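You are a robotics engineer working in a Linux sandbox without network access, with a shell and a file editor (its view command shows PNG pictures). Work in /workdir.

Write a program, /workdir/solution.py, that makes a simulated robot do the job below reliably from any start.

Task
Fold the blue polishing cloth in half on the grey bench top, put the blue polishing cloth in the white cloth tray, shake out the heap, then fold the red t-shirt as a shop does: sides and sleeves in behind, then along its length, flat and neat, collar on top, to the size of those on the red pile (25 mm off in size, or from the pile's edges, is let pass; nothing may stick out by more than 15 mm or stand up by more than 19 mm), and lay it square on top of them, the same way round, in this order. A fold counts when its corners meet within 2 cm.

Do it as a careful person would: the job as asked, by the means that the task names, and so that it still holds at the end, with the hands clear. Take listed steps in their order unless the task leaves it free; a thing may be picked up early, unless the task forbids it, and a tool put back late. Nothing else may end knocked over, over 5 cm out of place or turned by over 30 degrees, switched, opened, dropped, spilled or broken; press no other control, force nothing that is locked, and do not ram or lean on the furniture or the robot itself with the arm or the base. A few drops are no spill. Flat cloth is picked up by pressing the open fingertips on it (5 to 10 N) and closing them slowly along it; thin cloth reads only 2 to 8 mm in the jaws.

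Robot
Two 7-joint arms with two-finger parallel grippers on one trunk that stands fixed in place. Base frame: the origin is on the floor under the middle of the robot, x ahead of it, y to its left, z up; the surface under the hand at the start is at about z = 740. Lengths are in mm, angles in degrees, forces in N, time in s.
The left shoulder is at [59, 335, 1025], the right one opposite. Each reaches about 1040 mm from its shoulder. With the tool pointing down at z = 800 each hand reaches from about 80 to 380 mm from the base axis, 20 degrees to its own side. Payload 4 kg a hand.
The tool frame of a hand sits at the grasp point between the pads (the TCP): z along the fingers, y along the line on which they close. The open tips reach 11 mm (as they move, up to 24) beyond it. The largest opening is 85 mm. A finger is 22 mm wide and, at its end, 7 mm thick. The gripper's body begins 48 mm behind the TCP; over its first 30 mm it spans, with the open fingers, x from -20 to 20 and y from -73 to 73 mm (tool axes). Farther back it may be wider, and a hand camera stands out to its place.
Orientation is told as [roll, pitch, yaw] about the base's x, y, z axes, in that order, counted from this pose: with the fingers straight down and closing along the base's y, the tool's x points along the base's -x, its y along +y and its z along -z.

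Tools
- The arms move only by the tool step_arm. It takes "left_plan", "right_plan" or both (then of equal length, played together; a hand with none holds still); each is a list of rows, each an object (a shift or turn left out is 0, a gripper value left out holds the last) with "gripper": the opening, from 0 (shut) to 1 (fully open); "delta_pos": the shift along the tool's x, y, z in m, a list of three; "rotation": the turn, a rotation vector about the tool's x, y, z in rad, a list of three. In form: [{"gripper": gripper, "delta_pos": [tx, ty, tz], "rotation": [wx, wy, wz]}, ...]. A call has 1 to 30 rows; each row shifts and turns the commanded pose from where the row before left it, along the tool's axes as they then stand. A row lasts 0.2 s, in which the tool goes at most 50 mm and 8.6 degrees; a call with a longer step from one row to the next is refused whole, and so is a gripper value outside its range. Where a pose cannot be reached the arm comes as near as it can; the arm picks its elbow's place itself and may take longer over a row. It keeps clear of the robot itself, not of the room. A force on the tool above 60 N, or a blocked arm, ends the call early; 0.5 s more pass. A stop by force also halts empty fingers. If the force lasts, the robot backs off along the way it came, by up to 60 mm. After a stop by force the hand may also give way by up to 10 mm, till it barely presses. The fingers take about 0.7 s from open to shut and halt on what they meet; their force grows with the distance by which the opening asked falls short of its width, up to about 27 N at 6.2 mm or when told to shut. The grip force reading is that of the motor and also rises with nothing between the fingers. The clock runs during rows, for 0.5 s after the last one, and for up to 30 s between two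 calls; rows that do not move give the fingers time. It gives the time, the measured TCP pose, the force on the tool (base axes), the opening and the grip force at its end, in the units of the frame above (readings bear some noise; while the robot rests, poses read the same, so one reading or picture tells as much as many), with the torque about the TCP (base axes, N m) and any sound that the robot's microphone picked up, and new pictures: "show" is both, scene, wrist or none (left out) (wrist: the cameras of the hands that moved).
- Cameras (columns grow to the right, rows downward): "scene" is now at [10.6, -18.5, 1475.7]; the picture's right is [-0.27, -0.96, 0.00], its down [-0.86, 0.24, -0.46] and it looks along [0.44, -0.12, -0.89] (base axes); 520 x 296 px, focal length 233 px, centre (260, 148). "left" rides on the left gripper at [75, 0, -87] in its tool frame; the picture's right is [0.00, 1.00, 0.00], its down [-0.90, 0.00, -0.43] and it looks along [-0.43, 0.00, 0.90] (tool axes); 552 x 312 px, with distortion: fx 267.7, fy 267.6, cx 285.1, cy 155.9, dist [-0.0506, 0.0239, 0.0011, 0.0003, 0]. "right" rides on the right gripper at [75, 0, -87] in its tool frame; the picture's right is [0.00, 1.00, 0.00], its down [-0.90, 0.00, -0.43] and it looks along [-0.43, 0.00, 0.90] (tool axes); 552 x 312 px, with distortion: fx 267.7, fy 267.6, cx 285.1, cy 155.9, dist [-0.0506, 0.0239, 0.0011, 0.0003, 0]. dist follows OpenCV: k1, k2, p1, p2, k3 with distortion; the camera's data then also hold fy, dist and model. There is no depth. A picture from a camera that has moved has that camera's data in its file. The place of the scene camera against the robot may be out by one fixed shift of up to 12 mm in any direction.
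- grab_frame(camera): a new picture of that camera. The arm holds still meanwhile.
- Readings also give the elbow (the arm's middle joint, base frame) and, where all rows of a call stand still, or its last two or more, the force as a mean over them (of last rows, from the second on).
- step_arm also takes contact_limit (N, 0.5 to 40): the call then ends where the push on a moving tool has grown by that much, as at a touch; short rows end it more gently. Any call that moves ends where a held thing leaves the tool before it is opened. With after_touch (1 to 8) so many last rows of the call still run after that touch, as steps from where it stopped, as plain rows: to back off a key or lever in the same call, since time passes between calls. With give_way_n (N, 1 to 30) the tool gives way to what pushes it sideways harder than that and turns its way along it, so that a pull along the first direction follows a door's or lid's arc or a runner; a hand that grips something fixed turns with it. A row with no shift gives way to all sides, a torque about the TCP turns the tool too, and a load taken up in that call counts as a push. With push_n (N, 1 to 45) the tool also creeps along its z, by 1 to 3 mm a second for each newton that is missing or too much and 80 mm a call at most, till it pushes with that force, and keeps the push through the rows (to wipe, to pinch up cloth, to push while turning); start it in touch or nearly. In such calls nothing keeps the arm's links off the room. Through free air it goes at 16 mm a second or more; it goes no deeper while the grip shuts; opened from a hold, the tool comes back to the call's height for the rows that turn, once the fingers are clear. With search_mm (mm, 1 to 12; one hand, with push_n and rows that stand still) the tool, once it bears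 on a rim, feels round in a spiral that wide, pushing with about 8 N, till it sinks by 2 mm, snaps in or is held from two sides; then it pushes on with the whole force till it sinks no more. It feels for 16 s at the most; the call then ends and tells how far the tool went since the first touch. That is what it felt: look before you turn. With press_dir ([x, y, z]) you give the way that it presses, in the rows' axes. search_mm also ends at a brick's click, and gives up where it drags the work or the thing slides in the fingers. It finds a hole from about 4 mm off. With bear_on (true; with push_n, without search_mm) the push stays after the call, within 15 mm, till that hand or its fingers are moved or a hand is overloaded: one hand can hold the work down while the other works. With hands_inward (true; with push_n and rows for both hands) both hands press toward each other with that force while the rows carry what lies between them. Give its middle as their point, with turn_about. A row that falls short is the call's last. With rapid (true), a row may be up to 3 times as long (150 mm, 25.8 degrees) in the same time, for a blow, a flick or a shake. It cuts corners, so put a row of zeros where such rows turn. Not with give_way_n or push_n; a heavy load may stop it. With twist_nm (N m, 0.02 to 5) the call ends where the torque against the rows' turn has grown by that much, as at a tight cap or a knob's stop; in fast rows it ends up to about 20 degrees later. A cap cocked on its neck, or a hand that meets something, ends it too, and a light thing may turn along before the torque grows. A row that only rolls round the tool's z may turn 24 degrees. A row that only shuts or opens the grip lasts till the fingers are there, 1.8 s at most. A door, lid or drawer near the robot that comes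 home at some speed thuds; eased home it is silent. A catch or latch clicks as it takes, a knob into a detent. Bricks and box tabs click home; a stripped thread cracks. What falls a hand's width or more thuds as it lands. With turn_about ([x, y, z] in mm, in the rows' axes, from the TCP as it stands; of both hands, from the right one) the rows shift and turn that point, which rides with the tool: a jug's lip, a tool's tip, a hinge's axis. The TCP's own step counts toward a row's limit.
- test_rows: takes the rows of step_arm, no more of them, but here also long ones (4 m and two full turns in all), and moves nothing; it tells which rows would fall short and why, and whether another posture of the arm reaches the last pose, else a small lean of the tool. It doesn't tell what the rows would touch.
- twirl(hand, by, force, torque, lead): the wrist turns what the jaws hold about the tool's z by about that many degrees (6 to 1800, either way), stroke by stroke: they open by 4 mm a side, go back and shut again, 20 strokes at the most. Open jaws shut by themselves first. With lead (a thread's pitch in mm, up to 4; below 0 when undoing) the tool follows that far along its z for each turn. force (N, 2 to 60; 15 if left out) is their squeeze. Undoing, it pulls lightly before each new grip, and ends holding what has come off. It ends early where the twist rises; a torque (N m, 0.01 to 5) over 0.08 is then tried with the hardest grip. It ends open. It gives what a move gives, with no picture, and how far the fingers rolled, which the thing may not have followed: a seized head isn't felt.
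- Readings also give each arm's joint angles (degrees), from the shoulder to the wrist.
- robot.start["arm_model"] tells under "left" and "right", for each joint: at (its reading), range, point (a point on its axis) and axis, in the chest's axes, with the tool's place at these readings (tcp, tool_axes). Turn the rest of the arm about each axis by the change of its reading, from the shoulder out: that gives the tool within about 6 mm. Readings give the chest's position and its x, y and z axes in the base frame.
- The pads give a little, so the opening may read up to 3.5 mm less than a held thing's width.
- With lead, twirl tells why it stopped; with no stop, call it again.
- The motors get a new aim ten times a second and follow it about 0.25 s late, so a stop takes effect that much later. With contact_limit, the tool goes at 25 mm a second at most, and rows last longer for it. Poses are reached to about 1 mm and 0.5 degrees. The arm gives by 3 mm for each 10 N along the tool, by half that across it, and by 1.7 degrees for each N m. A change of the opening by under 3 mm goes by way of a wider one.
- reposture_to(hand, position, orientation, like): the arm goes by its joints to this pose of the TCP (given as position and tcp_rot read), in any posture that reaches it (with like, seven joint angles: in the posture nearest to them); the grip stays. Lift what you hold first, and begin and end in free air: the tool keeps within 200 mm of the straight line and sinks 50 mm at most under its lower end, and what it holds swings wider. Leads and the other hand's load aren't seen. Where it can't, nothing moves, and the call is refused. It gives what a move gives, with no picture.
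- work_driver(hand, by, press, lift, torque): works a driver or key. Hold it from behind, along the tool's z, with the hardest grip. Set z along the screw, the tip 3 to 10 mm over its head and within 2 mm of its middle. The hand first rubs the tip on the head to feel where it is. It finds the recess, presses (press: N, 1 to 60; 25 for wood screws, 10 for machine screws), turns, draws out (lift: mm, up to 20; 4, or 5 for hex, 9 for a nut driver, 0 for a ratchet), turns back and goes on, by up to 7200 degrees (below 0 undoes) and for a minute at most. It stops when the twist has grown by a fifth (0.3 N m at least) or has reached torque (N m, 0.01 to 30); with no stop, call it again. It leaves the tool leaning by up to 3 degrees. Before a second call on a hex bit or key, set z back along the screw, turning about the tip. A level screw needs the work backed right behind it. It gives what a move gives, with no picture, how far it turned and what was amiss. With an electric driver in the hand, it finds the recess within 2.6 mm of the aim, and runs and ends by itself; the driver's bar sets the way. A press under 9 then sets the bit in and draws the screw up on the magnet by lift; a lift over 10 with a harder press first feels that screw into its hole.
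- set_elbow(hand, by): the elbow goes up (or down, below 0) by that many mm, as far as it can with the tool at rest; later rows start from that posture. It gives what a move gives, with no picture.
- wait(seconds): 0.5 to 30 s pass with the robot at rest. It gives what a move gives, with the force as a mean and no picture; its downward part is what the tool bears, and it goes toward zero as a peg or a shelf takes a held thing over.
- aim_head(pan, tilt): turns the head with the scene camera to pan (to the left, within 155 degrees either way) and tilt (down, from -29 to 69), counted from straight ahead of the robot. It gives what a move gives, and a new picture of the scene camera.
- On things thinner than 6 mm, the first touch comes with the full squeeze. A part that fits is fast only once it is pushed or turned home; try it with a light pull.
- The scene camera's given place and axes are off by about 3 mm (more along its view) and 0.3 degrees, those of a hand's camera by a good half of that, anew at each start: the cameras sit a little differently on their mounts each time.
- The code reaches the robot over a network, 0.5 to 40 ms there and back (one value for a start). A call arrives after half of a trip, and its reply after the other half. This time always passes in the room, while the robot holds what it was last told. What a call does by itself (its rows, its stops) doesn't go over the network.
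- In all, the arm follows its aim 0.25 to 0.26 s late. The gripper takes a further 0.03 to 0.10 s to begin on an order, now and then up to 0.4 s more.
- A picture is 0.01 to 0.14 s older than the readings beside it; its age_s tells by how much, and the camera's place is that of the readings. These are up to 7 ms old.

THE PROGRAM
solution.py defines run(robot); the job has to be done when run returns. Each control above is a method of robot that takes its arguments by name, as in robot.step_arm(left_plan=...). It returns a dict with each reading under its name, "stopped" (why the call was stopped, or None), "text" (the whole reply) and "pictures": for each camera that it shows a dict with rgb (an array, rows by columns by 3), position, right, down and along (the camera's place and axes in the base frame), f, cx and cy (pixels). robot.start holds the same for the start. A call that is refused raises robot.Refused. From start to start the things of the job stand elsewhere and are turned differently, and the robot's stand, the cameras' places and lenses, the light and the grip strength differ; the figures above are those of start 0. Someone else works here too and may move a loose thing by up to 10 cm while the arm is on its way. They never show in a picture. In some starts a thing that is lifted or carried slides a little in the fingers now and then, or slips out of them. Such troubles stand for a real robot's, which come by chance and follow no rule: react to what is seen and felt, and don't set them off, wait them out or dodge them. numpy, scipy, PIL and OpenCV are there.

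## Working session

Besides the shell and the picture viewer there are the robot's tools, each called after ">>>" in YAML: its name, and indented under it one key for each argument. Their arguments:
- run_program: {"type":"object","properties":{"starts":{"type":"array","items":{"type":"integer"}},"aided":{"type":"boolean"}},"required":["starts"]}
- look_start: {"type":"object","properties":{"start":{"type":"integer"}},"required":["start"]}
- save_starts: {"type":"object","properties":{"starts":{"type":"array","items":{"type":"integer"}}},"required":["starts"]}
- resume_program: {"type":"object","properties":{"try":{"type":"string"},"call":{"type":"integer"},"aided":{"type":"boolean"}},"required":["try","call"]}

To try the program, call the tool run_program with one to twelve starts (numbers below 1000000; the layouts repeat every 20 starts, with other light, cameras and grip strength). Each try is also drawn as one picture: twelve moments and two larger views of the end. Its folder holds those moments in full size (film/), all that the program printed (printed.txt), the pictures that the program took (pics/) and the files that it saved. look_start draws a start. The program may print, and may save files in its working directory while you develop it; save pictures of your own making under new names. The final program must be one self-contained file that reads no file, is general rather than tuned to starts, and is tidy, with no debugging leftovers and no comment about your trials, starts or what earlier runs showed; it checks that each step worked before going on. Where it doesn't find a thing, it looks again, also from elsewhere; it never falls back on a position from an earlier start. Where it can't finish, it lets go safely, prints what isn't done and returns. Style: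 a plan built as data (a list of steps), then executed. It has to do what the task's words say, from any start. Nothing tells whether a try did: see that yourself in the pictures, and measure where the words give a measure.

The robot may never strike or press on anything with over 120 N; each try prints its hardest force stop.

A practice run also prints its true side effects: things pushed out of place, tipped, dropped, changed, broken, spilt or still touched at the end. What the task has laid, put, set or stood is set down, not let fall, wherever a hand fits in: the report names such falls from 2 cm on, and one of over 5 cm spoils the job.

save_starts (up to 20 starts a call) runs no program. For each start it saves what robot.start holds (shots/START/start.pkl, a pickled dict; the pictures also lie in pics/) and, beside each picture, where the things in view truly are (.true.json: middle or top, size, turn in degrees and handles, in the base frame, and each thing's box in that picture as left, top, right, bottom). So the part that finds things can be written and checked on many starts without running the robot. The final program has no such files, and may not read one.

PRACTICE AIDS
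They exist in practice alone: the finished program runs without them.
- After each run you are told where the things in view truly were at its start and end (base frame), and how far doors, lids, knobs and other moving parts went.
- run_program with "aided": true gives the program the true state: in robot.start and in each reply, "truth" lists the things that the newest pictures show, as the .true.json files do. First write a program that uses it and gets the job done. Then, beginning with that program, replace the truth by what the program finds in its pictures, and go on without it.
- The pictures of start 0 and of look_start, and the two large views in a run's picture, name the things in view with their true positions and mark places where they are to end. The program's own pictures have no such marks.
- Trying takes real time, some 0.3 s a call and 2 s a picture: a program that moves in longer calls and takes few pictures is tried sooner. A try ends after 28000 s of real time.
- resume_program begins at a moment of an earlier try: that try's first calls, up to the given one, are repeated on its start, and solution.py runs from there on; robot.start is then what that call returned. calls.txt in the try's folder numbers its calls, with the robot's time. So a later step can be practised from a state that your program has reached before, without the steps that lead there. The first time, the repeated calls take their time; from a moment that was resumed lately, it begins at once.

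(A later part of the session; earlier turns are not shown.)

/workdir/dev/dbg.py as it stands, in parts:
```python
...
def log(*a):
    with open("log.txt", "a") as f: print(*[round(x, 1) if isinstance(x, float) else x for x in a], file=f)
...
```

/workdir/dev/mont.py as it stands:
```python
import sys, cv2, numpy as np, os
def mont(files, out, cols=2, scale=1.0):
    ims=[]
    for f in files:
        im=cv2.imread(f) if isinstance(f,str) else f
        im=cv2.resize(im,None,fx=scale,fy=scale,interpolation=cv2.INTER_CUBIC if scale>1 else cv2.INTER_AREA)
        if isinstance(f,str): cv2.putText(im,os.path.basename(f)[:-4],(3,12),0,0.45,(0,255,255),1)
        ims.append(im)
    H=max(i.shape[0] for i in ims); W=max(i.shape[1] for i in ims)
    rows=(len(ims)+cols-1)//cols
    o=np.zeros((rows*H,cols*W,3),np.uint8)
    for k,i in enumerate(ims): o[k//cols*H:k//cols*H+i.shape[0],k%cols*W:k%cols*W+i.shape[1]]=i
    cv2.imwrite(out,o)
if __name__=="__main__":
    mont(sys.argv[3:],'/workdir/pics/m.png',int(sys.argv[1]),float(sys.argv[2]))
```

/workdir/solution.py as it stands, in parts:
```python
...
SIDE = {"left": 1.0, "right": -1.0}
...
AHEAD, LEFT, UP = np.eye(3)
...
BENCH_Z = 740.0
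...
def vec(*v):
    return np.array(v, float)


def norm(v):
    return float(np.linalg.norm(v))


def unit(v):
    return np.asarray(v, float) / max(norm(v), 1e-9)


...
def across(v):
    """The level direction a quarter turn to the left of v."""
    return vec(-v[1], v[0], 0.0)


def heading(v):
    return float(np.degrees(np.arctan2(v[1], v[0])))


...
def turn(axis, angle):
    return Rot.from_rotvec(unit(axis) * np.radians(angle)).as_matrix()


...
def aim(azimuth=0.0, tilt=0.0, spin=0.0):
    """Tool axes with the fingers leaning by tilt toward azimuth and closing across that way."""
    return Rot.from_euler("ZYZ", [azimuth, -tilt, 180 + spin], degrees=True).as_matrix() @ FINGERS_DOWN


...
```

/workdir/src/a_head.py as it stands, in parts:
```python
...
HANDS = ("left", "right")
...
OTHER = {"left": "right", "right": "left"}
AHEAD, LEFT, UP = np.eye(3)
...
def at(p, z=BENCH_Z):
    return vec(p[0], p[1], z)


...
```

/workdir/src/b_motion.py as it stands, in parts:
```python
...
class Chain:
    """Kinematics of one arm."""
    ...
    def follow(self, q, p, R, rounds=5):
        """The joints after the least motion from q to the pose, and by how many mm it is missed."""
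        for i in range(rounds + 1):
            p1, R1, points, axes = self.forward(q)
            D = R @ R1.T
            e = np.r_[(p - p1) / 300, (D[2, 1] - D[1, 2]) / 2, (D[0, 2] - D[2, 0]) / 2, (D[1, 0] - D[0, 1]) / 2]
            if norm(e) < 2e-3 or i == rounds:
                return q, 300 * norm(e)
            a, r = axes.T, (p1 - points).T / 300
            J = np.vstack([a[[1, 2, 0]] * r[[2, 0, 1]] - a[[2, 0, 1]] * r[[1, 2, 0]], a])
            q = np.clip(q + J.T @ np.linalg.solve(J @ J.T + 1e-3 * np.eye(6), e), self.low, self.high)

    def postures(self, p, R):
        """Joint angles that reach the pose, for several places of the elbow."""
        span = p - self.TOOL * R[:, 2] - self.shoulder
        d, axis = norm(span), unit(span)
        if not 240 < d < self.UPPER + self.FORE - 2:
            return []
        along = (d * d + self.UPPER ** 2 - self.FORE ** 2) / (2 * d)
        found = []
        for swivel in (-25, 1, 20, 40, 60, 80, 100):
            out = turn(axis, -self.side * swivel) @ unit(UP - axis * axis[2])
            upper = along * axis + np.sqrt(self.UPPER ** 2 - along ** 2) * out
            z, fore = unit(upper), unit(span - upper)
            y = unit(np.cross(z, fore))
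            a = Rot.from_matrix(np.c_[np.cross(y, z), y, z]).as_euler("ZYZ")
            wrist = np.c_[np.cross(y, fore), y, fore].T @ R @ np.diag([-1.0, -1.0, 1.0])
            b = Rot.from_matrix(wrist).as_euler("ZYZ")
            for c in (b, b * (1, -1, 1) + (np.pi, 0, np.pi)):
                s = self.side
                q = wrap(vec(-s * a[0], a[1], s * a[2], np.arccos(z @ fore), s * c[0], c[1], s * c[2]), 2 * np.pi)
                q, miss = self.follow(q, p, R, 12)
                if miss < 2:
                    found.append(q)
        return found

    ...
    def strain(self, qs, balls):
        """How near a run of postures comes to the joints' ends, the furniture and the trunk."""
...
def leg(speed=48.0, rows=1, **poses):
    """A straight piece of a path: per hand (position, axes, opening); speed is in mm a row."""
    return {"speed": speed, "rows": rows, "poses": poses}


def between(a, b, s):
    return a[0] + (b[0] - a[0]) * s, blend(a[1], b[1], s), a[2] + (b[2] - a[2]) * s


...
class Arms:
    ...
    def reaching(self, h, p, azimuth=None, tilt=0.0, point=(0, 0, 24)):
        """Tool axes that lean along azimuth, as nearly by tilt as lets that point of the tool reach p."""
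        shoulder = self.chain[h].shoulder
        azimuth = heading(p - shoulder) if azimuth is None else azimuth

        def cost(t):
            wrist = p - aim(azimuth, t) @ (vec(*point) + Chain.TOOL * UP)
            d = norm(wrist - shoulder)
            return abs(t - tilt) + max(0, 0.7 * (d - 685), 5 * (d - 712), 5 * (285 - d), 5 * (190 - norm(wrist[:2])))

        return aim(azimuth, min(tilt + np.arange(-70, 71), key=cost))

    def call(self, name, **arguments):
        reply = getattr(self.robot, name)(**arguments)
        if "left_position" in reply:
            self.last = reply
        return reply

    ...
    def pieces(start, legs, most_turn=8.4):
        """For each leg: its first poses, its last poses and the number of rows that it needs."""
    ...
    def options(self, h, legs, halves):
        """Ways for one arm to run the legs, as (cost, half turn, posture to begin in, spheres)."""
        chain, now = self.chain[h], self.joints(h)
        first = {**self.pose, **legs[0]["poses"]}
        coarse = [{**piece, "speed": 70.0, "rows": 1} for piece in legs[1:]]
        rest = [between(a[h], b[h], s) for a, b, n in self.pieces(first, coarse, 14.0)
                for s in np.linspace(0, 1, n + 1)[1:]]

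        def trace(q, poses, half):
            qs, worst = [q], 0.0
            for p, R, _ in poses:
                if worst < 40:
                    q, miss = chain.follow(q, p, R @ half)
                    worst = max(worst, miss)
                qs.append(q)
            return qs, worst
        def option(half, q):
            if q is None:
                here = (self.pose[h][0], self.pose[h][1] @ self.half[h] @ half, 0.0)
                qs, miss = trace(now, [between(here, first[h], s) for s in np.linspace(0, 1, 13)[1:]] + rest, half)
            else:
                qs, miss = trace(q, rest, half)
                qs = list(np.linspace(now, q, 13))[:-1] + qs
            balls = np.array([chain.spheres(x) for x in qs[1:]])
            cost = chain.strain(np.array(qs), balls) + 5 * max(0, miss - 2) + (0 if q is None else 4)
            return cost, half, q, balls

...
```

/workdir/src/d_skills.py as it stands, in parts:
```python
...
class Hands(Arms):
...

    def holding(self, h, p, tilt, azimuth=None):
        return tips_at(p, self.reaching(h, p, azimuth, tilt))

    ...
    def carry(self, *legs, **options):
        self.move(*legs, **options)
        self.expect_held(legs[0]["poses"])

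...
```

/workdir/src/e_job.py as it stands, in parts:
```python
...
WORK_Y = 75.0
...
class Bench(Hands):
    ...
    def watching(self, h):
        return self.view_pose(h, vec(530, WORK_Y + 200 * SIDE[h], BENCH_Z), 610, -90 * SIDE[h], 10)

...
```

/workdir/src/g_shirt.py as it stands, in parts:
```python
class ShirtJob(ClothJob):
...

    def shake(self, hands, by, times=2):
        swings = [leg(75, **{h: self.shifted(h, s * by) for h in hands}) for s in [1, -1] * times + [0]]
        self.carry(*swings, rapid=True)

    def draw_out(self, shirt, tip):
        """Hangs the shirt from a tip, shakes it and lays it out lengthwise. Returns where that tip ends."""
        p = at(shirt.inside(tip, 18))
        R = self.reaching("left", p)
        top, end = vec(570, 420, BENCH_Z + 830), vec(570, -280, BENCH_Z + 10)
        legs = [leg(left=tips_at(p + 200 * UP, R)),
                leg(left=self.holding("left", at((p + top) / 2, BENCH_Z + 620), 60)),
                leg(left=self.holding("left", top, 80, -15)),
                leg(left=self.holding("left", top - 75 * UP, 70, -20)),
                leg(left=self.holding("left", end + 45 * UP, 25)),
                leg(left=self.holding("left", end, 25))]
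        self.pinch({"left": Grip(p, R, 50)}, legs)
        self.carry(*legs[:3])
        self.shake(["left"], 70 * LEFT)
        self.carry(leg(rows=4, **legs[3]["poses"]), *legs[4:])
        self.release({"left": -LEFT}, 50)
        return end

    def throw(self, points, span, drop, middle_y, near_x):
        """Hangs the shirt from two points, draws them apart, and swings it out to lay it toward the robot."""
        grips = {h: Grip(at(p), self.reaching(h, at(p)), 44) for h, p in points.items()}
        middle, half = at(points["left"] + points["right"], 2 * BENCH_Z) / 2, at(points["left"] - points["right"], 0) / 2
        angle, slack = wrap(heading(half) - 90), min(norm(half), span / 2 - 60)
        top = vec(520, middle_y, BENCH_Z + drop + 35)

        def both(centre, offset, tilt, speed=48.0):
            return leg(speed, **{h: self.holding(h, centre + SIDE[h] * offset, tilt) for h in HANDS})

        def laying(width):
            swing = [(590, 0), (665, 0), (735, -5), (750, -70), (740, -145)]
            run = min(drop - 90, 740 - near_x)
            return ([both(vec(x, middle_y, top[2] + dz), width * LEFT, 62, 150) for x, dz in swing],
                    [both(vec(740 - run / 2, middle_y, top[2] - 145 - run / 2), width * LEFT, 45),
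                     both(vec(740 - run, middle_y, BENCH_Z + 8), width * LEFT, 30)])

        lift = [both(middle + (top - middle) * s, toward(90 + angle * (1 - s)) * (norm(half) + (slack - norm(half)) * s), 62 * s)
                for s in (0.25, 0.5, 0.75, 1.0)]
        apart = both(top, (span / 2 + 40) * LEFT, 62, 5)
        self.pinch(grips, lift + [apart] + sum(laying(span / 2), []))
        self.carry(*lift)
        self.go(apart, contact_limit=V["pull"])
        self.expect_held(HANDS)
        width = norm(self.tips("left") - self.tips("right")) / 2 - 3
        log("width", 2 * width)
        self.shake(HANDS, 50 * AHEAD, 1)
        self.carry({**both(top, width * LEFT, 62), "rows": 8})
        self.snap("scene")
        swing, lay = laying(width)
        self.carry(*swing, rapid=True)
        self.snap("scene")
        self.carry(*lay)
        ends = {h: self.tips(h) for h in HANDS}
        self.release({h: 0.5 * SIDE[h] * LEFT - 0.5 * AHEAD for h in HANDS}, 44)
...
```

```bash
cd /workdir && python - <<'E'
s=open('src/b_motion.py').read()
s=s.replace('''            q = np.clip(q + J.T @ np.linalg.solve(J @ J.T + 1e-3 * np.eye(6), e), self.low, self.high)
''','''            for _ in range(2):
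                wanted = q + J.T @ np.linalg.solve(J @ J.T + 1e-3 * np.eye(6), e)
                stuck = (wanted < q) & (q <= self.low) | (wanted > q) & (q >= self.high)
                if not stuck.any():
                    break
                J[:, stuck] = 0
            q = np.clip(q + (wanted - q) / max(1, 2 * norm(wanted - q)), self.low, self.high)

    def elbow(self, span, swivel=0.0):
        """The upper arm for a wrist that is span from the shoulder, swung outward by swivel from on top."""
        d, axis = norm(span), unit(span)
        along = np.clip((d * d + self.UPPER ** 2 - self.FORE ** 2) / (2 * d), -self.UPPER, self.UPPER)
        out = np.cross(axis, unit(across(span + 0.6 * max(0, span[2]) * AHEAD)))
        out = unit(out if swivel == 0 else turn(axis, -self.side * swivel) @ out)
        return along * axis + np.sqrt(self.UPPER ** 2 - along ** 2) * out
''')
s=s.replace('''        d, axis = norm(span), unit(span)
        if not 240 < d < self.UPPER + self.FORE - 2:
            return []
        along = (d * d + self.UPPER ** 2 - self.FORE ** 2) / (2 * d)
''','''        if not 240 < norm(span) < self.UPPER + self.FORE - 2:
            return []
''')
s=s.replace('''            out = turn(axis, -self.side * swivel) @ unit(UP - axis * axis[2])
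            upper = along * axis + np.sqrt(self.UPPER ** 2 - along ** 2) * out
''','''            upper = self.elbow(span, swivel)
''')
a=s.index('        shoulder = self.chain[h].shoulder\n'); b=s.index('    def call(self')
s=s[:a]+'''        chain = self.chain[h]
        azimuth = heading(p - chain.shoulder) if azimuth is None else azimuth

        def cost(t):
            R = aim(azimuth, t)
            wrist = p - R @ (vec(*point) + Chain.TOOL * UP)
            span = wrist - chain.shoulder
            d, bend = norm(span), np.degrees(np.arccos(0.999 * unit(span - chain.elbow(span)) @ R[:, 2]))
            return abs(t - tilt) + max(0, 0.7 * (d - 685), 5 * (d - 712), 5 * (275 - d), 3 * (bend - 102),
                                       5 * (190 - norm(wrist[:2])))

        return aim(azimuth, tilt if cost(tilt) == 0 else min(tilt + np.arange(-70, 71, 1.5), key=cost))

'''+s[b:]
open('src/b_motion.py','w').write(s)
s=open('src/e_job.py').read()
s=s.replace("vec(530, WORK_Y + 200 * SIDE[h], BENCH_Z), 610, -90 * SIDE[h], 10)","vec(570, WORK_Y + 215 * SIDE[h], BENCH_Z), 590, -75 * SIDE[h], 20)")
open('src/e_job.py','w').write(s)
E
cat > dev/dry.sh <<'E'
#!/bin/bash
# usage: dry.sh exp starts...
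cd /workdir; e=$1; shift
cat src/*.py dev/dbg.py dev/$e.py > solution.py
for n in "$@"; do python dev/fake.py $n 2>&1 | tail -8; echo "== $n: $(grep '^\[' /tmp/fake_start$n/log.txt | tail -1 | cut -c1-22) repost $(grep -c reposture /tmp/fake_start$n/log.txt)"; grep -B1 -E '! |FAILED|plan cost|NOTHING' /tmp/fake_start$n/log.txt | grep -v '^--' | sed 's/ F\[[^]]*\]//g' | cut -c1-190 | head -${LINES_MAX:-14}; done
E
chmod +x dev/dry.sh; LINES_MAX=30 dev/dry.sh e5 0
```

```text
== 0: [146 14s t=252.9] over repost 5
[62 6s t=88.3] close_up/begin 7 | l [517,488,1184] o85.0 j[-61,41,-64,48,3,105,82] | r [781,-542,1028] o85.0 j[-29,52,-40,42,36,69,-14]
   plan cost 30.6
[73 8s t=107.4] shake/carry 8 | l [548,426,1587] o3.0 j[-6,1,38,51,-63,73,45] 
    ! FAST 19
[85 9s t=134.1] shake/carry 8 | l [548,426,1587] o3.0 j[39,3,90,52,-69,76,46] 
    ! FAST 42
[86 9s t=140.6] draw_out/carry 30 | l [568,-277,822] o3.0 j[73,81,90,53,-96,73,31] 
    ! FAST 14
[104 10s t=170.5] throw/carry 5 | l [722,468,1123] o3.0 j[-14,18,-3,102,-22,-2,23] | r [722,-322,1123] o3.0 j[-49,49,-91,103,110,53,103] 
    ! FAST 15
[123 12s t=205.5] throw/carry 5 | l [722,390,1282] o3.0 j[-4,11,1,81,-1,26,1] | r [722,-244,1283] o3.0 j[-41,33,-88,79,74,48,133] 
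    ! FAST 20
[142 14s t=242.8] throw/carry 5 | l [722,283,1293] o3.0 j[-45,30,-86,78,69,47,136] | r [722,-244,1292] o3.0 j[-25,15,-44,78,29,31,-21] 
    ! FAST 24
```

```bash
cd /workdir && grep -E 'begin|reposture|STEP|see' /tmp/fake_start0/log.txt | sed 's/ F\[[^]]*\]//g; s/ o[0-9.]*//g' | cut -c1-170; cd /tmp/fake_start0; python /workdir/dev/mont.py 3 0.5 $(ls *shirt.jpg | tail -6)
```

```text
STEP find_pile
[2 0s t=3.1]verview/begin 13 | l [516,489,1184] j[-39,31,-1,49,-33,111,104] | r [515,-346,1180] j[-8,19,27,70,-43,102,103]
   see v005_pile [481,-537,784] -0.2 306 248
[6 1s t=5.6] close_up/begin 10 | l [516,489,1184] j[-39,31,-1,49,-33,111,104] | r [459,-523,1220] j[0,10,42,67,-17,93,38]
   see v007_pile [482,-557,784] -0.0 306 261
STEP find_tray
[8 1s t=8.1]verview/begin 10 | l [516,489,1184] j[-39,31,-1,49,-33,111,104] | r [515,-346,1180] j[-7,19,27,70,-43,102,103]
   see v011_tray [427,221,744] 79.0 306 185
STEP fold_cloth
[12 1s t=8.8]verview/begin 1 | l [516,489,1184] j[-39,31,-1,49,-33,111,104] | r [515,-346,1180] j[-7,19,27,70,-43,102,103]
   see v015_cloth [718,290,742] -1.3 254 252
[16 2s t=11.7] close_up/begin 12 | l [668,290,1059] j[13,31,16,65,-9,70,2] | r [515,-346,1180] j[-7,19,27,70,-43,102,103]
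   see v017_cloth [718,290,742] -1.4 254 252
[18 2s t=14.2] begin/reposture reposture_to | r [714,127,883] j[14,69,-21,38,-26,59,80]
[19 2s t=16.9] pinch/begin 11 | l [720,394,901] j[4,58,32,42,-27,84,-72]
[20 2s t=17.6] pinch/begin 1 | l [720,394,901] j[4,58,32,42,-27,84,-72] | r [714,127,883] j[14,69,-21,38,-26,59,80]
[31 3s t=32.9] close_up/begin 13 | l [630,130,937] j[37,37,25,80,-13,52,-11] | r [515,-346,1180] j[-41,21,-26,69,-26,93,90]
   see v032_cloth [672,133,742] -0.5 126 252
STEP stow_cloth
[33 3s t=34.8] close_up/begin 7 | l [377,221,1061] j[56,-8,28,112,12,62,-33] | r [515,-346,1180] j[-41,21,-26,69,-26,93,90]
   see v034_tray [427,221,744] 79.0 306 185
[35 4s t=37.9] pinch/begin 13 | l [617,235,901] j[26,44,32,74,-23,69,7] | r [616,31,901] j[24,60,-31,41,27,84,136]
[46 4s t=53.6] close_up/begin 13 | l [376,221,1001] j[52,-4,27,121,11,49,-32] | r [515,-346,1180] j[-23,19,2,69,-35,98,97]
   see v047_cloth [429,221,747] -10.6 124 248
STEP park_tray
[48 4s t=59.3] begin/reposture reposture_to | l [517,488,1184] j[-61,41,-64,48,3,105,82]
[49 4s t=62.4] close_up/begin 13 | r [399,179,1040] j[50,32,-11,66,7,67,-5]
[50 4s t=63.1] close_up/begin 1 | l [517,488,1184] j[-61,41,-64,48,3,105,82] | r [399,179,1040] j[50,32,-11,66,7,67,-5]
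   see v051_tray [427,220,744] 79.0 304 184
[52 5s t=65.4] slide_tray/begin 9 | l [517,488,1184] j[-61,41,-64,48,3,105,82] | r [398,66,905] j[64,33,11,91,9,51,-71]
[56 5s t=74.4] close_up/begin 6 | l [517,488,1184] j[-61,41,-64,48,3,105,82] | r [652,130,1028] j[34,47,-11,43,9,65,-4]
   see v057_tray [737,189,744] 90.1 304 184
[58 6s t=76.1] slide_tray/begin 6 | l [517,488,1184] j[-61,41,-64,48,3,105,82] | r [727,32,905] j[47,50,19,71,19,30,-53]
[62 6s t=88.3] close_up/begin 7 | l [517,488,1184] j[-61,41,-64,48,3,105,82] | r [781,-542,1028] j[-29,52,-40,42,36,69,-14]
   see v063_tray [879,-570,744] 90.0 302 184
STEP shake_out
[64 6s t=91.0]verview/begin 11 | l [517,488,1184] j[-61,41,-64,48,3,105,82] | r [515,-346,1180] j[-63,42,-90,68,14,89,59]
   see v067_shirt [470,-171,744] 1.0 191 183
[68 7s t=94.7] pinch/begin 16 | l [579,-126,901] j[34,63,-29,32,26,86,-8]
[76 8s t=119.7]verview/begin 19 | l [517,489,1184] j[-47,32,-19,49,-24,108,99] | r [515,-346,1180] j[-63,42,-90,68,14,89,59]
   see v079_shirt [574,78,744] 0.2 137 666
[80 9s t=122.6] pinch/begin 12 | l [574,432,901] j[-7,36,7,83,-4,61,4]
[89 9s t=149.0] begin/reposture reposture_to | l [517,489,1184] j[-44,32,-13,49,-27,109,100]
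[90 9s t=149.7]verview/begin 1 | r [515,-346,1180] j[-63,42,-90,68,14,89,59]
[91 9s t=150.4]verview/begin 1 | l [517,489,1184] j[-44,32,-13,49,-27,109,100] | r [515,-346,1180] j[-63,42,-90,68,14,89,59]
   see v094_shirt [574,78,744] 0.2 137 666
[95 10s t=153.7] pinch/begin 14 | l [574,434,901] j[-5,37,12,83,-8,61,6] | r [574,-282,901] j[-30,64,-84,83,63,88,134]
[108 10s t=179.8] begin/reposture reposture_to | l [517,488,1184] j[-55,35,-40,48,-13,106,92]
[109 10s t=183.1]verview/begin 14 | r [515,-346,1180] j[-63,39,-83,68,8,88,64]
[110 10s t=183.8]verview/begin 1 | l [517,488,1184] j[-55,35,-40,48,-13,106,92] | r [515,-346,1180] j[-63,39,-83,68,8,88,64]
   see v113_shirt [461,74,744] 36.5 409 529
[114 12s t=187.3] pinch/begin 15 | l [764,8,900] j[22,59,-7,41,7,60,-3] | r [373,-306,901] j[-50,50,-93,121,53,73,118]
[127 12s t=215.3] begin/reposture reposture_to | l [517,488,1184] j[-61,41,-64,48,3,105,82]
[128 12s t=219.0]verview/begin 16 | r [515,-346,1180] j[-60,31,-68,68,-5,88,73]
[129 12s t=219.7]verview/begin 1 | l [517,488,1184] j[-61,41,-64,48,3,105,82] | r [515,-346,1180] j[-60,31,-68,68,-5,88,73]
   see v132_shirt [589,68,744] -10.6 474 648
[133 14s t=224.4] pinch/begin 21 | l [315,-194,901] j[38,60,-67,67,53,83,148] | r [746,-277,901] j[-1,62,-22,34,20,85,-7]
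[146 14s t=252.9]verview/begin 16 | l [517,489,1184] j[-60,40,-60,48,0,105,84] | r [515,-346,1180] j[-63,40,-86,68,10,89,62]
   see v149_shirt [621,21,744] 0.2 647 476
```

View /workdir/pics/m.png

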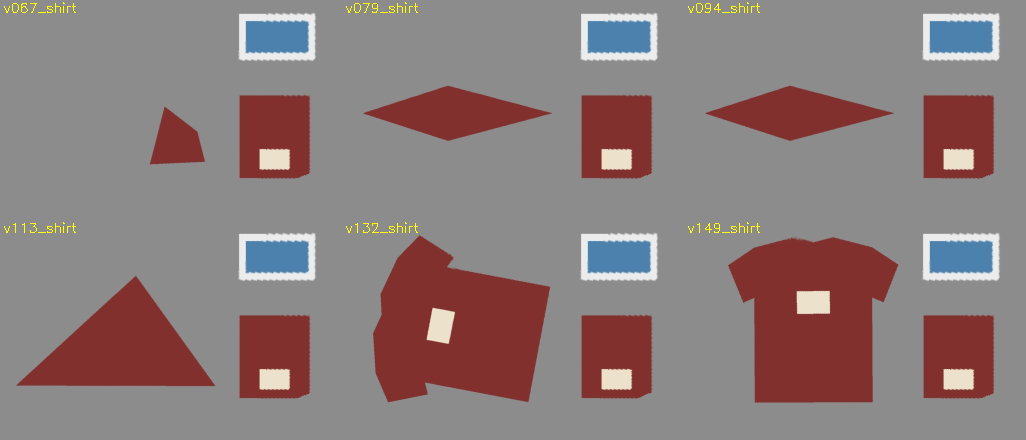

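```bash
cd /workdir && python - <<'E'
s=open('src/b_motion.py').read()
s=s.replace('''        coarse = [{**piece, "speed": 70.0, "rows": 1} for piece in legs[1:]]
        rest = [between(a[h], b[h], s) for a, b, n in self.pieces(first, coarse, 14.0)
                for s in np.linspace(0, 1, n + 1)[1:]]
''','''        coarse = [{**piece, "speed": max(70.0, piece["speed"]), "rows": 1} for piece in legs[1:]]
        rest, rapid = [], [False] * 12
        for piece, (a, b, n) in zip(coarse, self.pieces(first, coarse, 14.0)):
            rest += [between(a[h], b[h], s) for s in np.linspace(0, 1, n + 1)[1:]]
            rapid += [piece["speed"] > 70] * n
''')
s=s.replace('''            cost = chain.strain(np.array(qs), balls) + 5 * max(0, miss - 2) + (0 if q is None else 4)
''','''            haste = np.degrees(np.abs(np.diff(qs, axis=0))[rapid].max(initial=0))
            cost = chain.strain(np.array(qs), balls) + 5 * max(0, miss - 2) + 2 * max(0, haste - 11)
            cost += 2 * qs[12][2] ** 2 + (0 if q is None else 4)
''')
open('src/b_motion.py','w').write(s)
s=open('src/g_shirt.py').read()
s=s.replace('self.shake(["left"], 70 * LEFT)','self.shake(["left"], 60 * AHEAD)').replace('swings = [leg(75,','swings = [leg(62,')
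open('src/g_shirt.py','w').write(s)
s=open('src/e_job.py').read()
s=s.replace("590, -75 * SIDE[h], 20)","590, -70 * SIDE[h], 22)")
open('src/e_job.py','w').write(s)
E
LINES_MAX=12 dev/dry.sh e5 0 1 3 4
```

```text
== 0: [152 13s t=277.5] over repost 9
[62 6s t=91.5] close_up/begin 7 | l [494,498,1176] o85.0 j[107,-58,68,60,34,106,56] | r [781,-542,1028] o85.0 j[-29,52,-40,42,36,69,-14]
   plan cost 34.4
[106 10s t=182.3] throw/carry 5 | l [722,468,1123] o3.0 j[-58,59,-100,100,115,64,110] | r [722,-322,1123] o3.0 j[1,16,1,104,8,-3,-8] 
    ! FAST 14
[116 11s t=199.0] pinch/begin 14 | l [764,8,900] o85.0 j[26,58,6,42,-6,60,2] | r [373,-306,901] o85.0 j[-1,13,-7,122,2,44,-2]
   plan cost 31.4
[125 11s t=217.2] throw/carry 5 | l [722,390,1283] o3.0 j[15,11,25,82,-15,27,12] | r [722,-244,1282] o3.0 j[-1,12,-11,80,6,26,-5] 
    ! FAST 17
[137 13s t=241.9] pinch/begin 1 | l [315,-194,901] o85.0 j[50,47,-29,67,22,71,-14] | r [746,-277,901] o85.0 j[-9,74,-84,33,76,98,-20]
   plan cost 43.3
[146 13s t=260.1] throw/carry 5 | l [722,283,1293] o3.0 j[-9,11,-16,79,9,28,-6] | r [722,-244,1293] o3.0 j[-39,42,-102,77,87,62,-48] 
    ! FAST 17
== 1: [155 15s t=309.3] over repost 12
[66 7s t=116.7] close_up/begin 7 | l [494,498,1176] o85.0 j[-51,28,-16,58,-28,104,101] | r [781,-542,1028] o85.0 j[-28,51,-37,42,33,69,-13]
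   plan cost 31.6
[79 8s t=140.2] shake/carry 8 | l [548,426,1587] o3.0 j[35,1,82,51,-66,75,46] 
    ! FAST 29
[91 9s t=167.1] shake/carry 8 | l [548,426,1587] o3.0 j[68,-15,76,51,-22,60,30] 
    ! FAST 28
[109 11s t=201.7] throw/carry 5 | l [722,468,1123] o3.0 j[-13,18,-2,102,-12,-2,12] | r [722,-322,1123] o3.0 j[1,16,1,104,8,-3,-8] 
    ! FAST 14
[119 12s t=218.9] pinch/begin 1 | l [375,458,901] o85.0 j[-10,16,15,119,-5,46,6] | r [747,129,892] o85.0 j[33,57,-1,53,1,35,0]
   plan cost 35.2
[128 13s t=237.1] throw/carry 5 | l [722,390,1283] o3.0 j[4,10,12,82,-7,26,6] | r [722,-244,1283] o3.0 j[18,11,13,81,-8,26,7] 
    ! FAST 17
== 3: [151 15s t=289.1] over repost 10
[62 7s t=96.5] close_up/begin 7 | l [494,498,1176] o85.0 j[-51,28,-16,58,-28,104,101] | r [780,-542,1028] o85.0 j[-28,51,-36,42,32,69,-13]
   plan cost 31.5
[75 9s t=120.0] shake/carry 8 | l [548,426,1587] o3.0 j[35,2,83,51,-66,75,46] 
    ! FAST 29
[87 10s t=146.9] shake/carry 8 | l [548,426,1587] o3.0 j[68,-15,76,51,-21,60,30] 
    ! FAST 28
[105 11s t=181.4] throw/carry 5 | l [722,468,1123] o3.0 j[-13,18,-2,102,-12,-2,12] | r [722,-322,1123] o3.0 j[1,16,1,104,8,-3,-8] 
    ! FAST 14
[115 13s t=198.6] pinch/begin 1 | l [375,458,901] o85.0 j[-10,16,15,119,-5,46,6] | r [747,129,892] o85.0 j[33,57,-1,53,1,35,0]
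   plan cost 35.2
[124 13s t=216.8] throw/carry 5 | l [722,390,1283] o3.0 j[4,10,12,82,-7,26,6] | r [722,-244,1283] o3.0 j[18,11,13,81,-8,26,6] 
    ! FAST 17
== 4: [159 15s t=309.2] over repost 12
[70 7s t=128.1] close_up/begin 7 | l [494,498,1176] o85.0 j[-51,28,-16,58,-28,104,101] | r [781,-542,1028] o85.0 j[-29,52,-41,42,37,70,-14]
   plan cost 31.8
[83 9s t=151.7] shake/carry 8 | l [548,426,1587] o3.0 j[34,2,83,51,-66,75,46] 
    ! FAST 29
[95 10s t=178.6] shake/carry 8 | l [548,426,1587] o3.0 j[68,-15,76,51,-22,60,30] 
    ! FAST 28
[113 11s t=213.2] throw/carry 5 | l [722,468,1123] o3.0 j[-13,18,-2,102,-12,-2,12] | r [722,-322,1123] o3.0 j[1,16,1,104,8,-3,-8] 
    ! FAST 14
[123 13s t=230.6] pinch/begin 1 | l [764,8,900] o85.0 j[24,58,0,42,0,60,0] | r [373,-306,901] o85.0 j[-2,13,-7,122,2,44,-2]
   plan cost 35.2
[132 13s t=248.8] throw/carry 5 | l [722,390,1282] o3.0 j[6,10,14,82,-9,26,7] | r [722,-244,1282] o3.0 j[-2,12,-12,80,7,26,-5] 
    ! FAST 17
```

```bash
cd /workdir && python - <<'E'
s=open('src/g_shirt.py').read()
a=s.index('    def shake(self'); b=s.index('    def draw_out')
s=s[:a]+'''    def shake(self, hands, times):
        """Flicks the hands up and down from the wrist."""
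        down, up = {h: self.pose[h] for h in hands}, {}
        for h, (p, R, opening) in down.items():
            raised = turn(across(R[:, 2]), -21) @ R
            up[h] = (p + Chain.TOOL * (raised - R)[:, 2], raised, opening)
        self.carry(*[leg(60, **up), leg(60, **down), leg(**down)] * times, rapid=True)

'''+s[b:]
s=s.replace('self.shake(["left"], 60 * AHEAD)','self.shake(["left"], 2)').replace('self.shake(HANDS, 50 * AHEAD, 1)','self.shake(HANDS, 1)')
s=s.replace("vec(570, 420, BENCH_Z + 830), vec(570, -280","vec(650, 420, BENCH_Z + 830), vec(540, -280")
s=s.replace("[(590, 0), (665, 0), (735, -5), (750, -70), (740, -145)]","[(590, 0), (660, 0), (725, -12), (760, -65), (760, -135)]").replace("740 - near_x","760 - near_x").replace("740 - run","760 - run").replace("- 145 - run","- 135 - run")
open('src/g_shirt.py','w').write(s)
E
LINES_MAX=12 dev/dry.sh e5 1 2
```

```text
== 1: [151 16s t=304.6] over repost 10
[66 7s t=116.7] close_up/begin 7 | l [494,498,1176] o85.0 j[-51,28,-16,58,-28,104,101] | r [781,-542,1028] o85.0 j[-28,51,-37,42,33,69,-13]
   plan cost 31.6
[126 14s t=236.4] throw/carry 5 | l [742,390,1293] o3.0 j[-24,15,-26,75,18,30,-13] | r [742,-244,1293] o3.0 j[35,15,39,77,-26,31,19] 
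    ! FAST 16
[136 15s t=262.4] pinch/begin 1 | l [746,427,901] o85.0 j[-21,74,-84,31,77,99,-18] | r [311,336,902] o85.0 j[55,73,-82,34,-104,-93,-20] 
    ! GAP 3
   plan cost 71.4
[137 15s t=264.1] throw/pinch 6 | l [748,427,762] o44.0 j[-25,84,-81,41,81,87,-24] | r [314,344,763] o44.0 j[53,84,-79,41,-100,-82,-24] 
    ! GAP 12
[145 16s t=281.2] throw/carry 5 | l [742,283,1303] o3.0 j[-39,43,-101,73,88,63,-46] | r [742,-244,1303] o3.0 j[-32,50,-111,72,-82,-73,-45] 
    ! FAST 15
== 2: [153 15s t=299.9] over repost 10
[64 7s t=115.5] close_up/begin 7 | l [494,498,1176] o85.0 j[-38,27,8,59,-38,108,108] | r [781,-542,1028] o85.0 j[-31,54,-49,42,44,72,-17]
   plan cost 32.1
[126 13s t=237.6] throw/carry 5 | l [742,390,1293] o3.0 j[3,13,11,76,-8,29,6] | r [742,-244,1293] o3.0 j[-5,15,-17,75,11,29,-8] 
    ! FAST 15
[138 15s t=263.0] pinch/begin 1 | l [315,-194,901] o85.0 j[50,47,-29,67,22,71,-14] | r [746,-277,901] o85.0 j[-9,79,-103,33,95,105,-21]
   plan cost 36.8
[147 15s t=281.4] throw/carry 5 | l [742,283,1303] o3.0 j[-6,14,-14,74,9,31,-6] | r [742,-244,1303] o3.0 j[-28,57,-121,72,109,83,-43] 
    ! FAST 15
```

```bash
cd /workdir && python - <<'E'
s=open('src/d_skills.py').read()
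s=s.replace('''    def holding(self''','''    def leaning(self, h, points):
        """The tilt that keeps a hand's wrist from under the other arm when they work at these points."""
        line = np.linspace(self.chain[OTHER[h]].shoulder, points[OTHER[h]], 20)
        return float(np.interp(np.linalg.norm((line - points[h])[:, :2], axis=1).min(), (80, 300), (48, 0)))

    def holding(self''')
open('src/d_skills.py','w').write(s)
s=open('src/g_shirt.py').read()
s=s.replace("self.reaching(h, at(p)), 44)","self.reaching(h, at(p), None, self.leaning(h, points)), 44)")
s=s.replace("* s), 62 * s)","* s), 25 + 37 * s)")
open('src/g_shirt.py','w').write(s)
E
LINES_MAX=12 dev/dry.sh e5 1
```

```text
== 1: [151 16s t=289.9] over repost 8
[66 7s t=116.7] close_up/begin 7 | l [494,498,1176] o85.0 j[-51,28,-16,58,-28,104,101] | r [781,-542,1028] o85.0 j[-28,51,-37,42,33,69,-13]
   plan cost 31.6
[119 13s t=224.2] pinch/begin 1 | l [395,458,901] o85.0 j[-28,18,-9,115,4,47,-4] | r [766,127,890] o85.0 j[37,58,12,54,-17,32,10]
   plan cost 27.0
[128 14s t=242.6] throw/carry 5 | l [742,390,1293] o3.0 j[-22,15,-24,75,16,29,-11] | r [742,-244,1293] o3.0 j[33,15,37,76,-25,31,18] 
    ! FAST 15
[138 15s t=261.8] pinch/begin 1 | l [746,427,901] o85.0 j[-8,61,0,32,0,85,0] | r [291,284,881] o85.0 j[69,38,-1,110,-1,-16,1]
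   plan cost 29.5
[147 15s t=280.6] throw/carry 5 | l [742,283,1303] o3.0 j[-2,14,-8,74,4,30,-3] | r [742,-244,1302] o3.0 j[32,15,34,75,-22,32,16] 
    ! FAST 15
```

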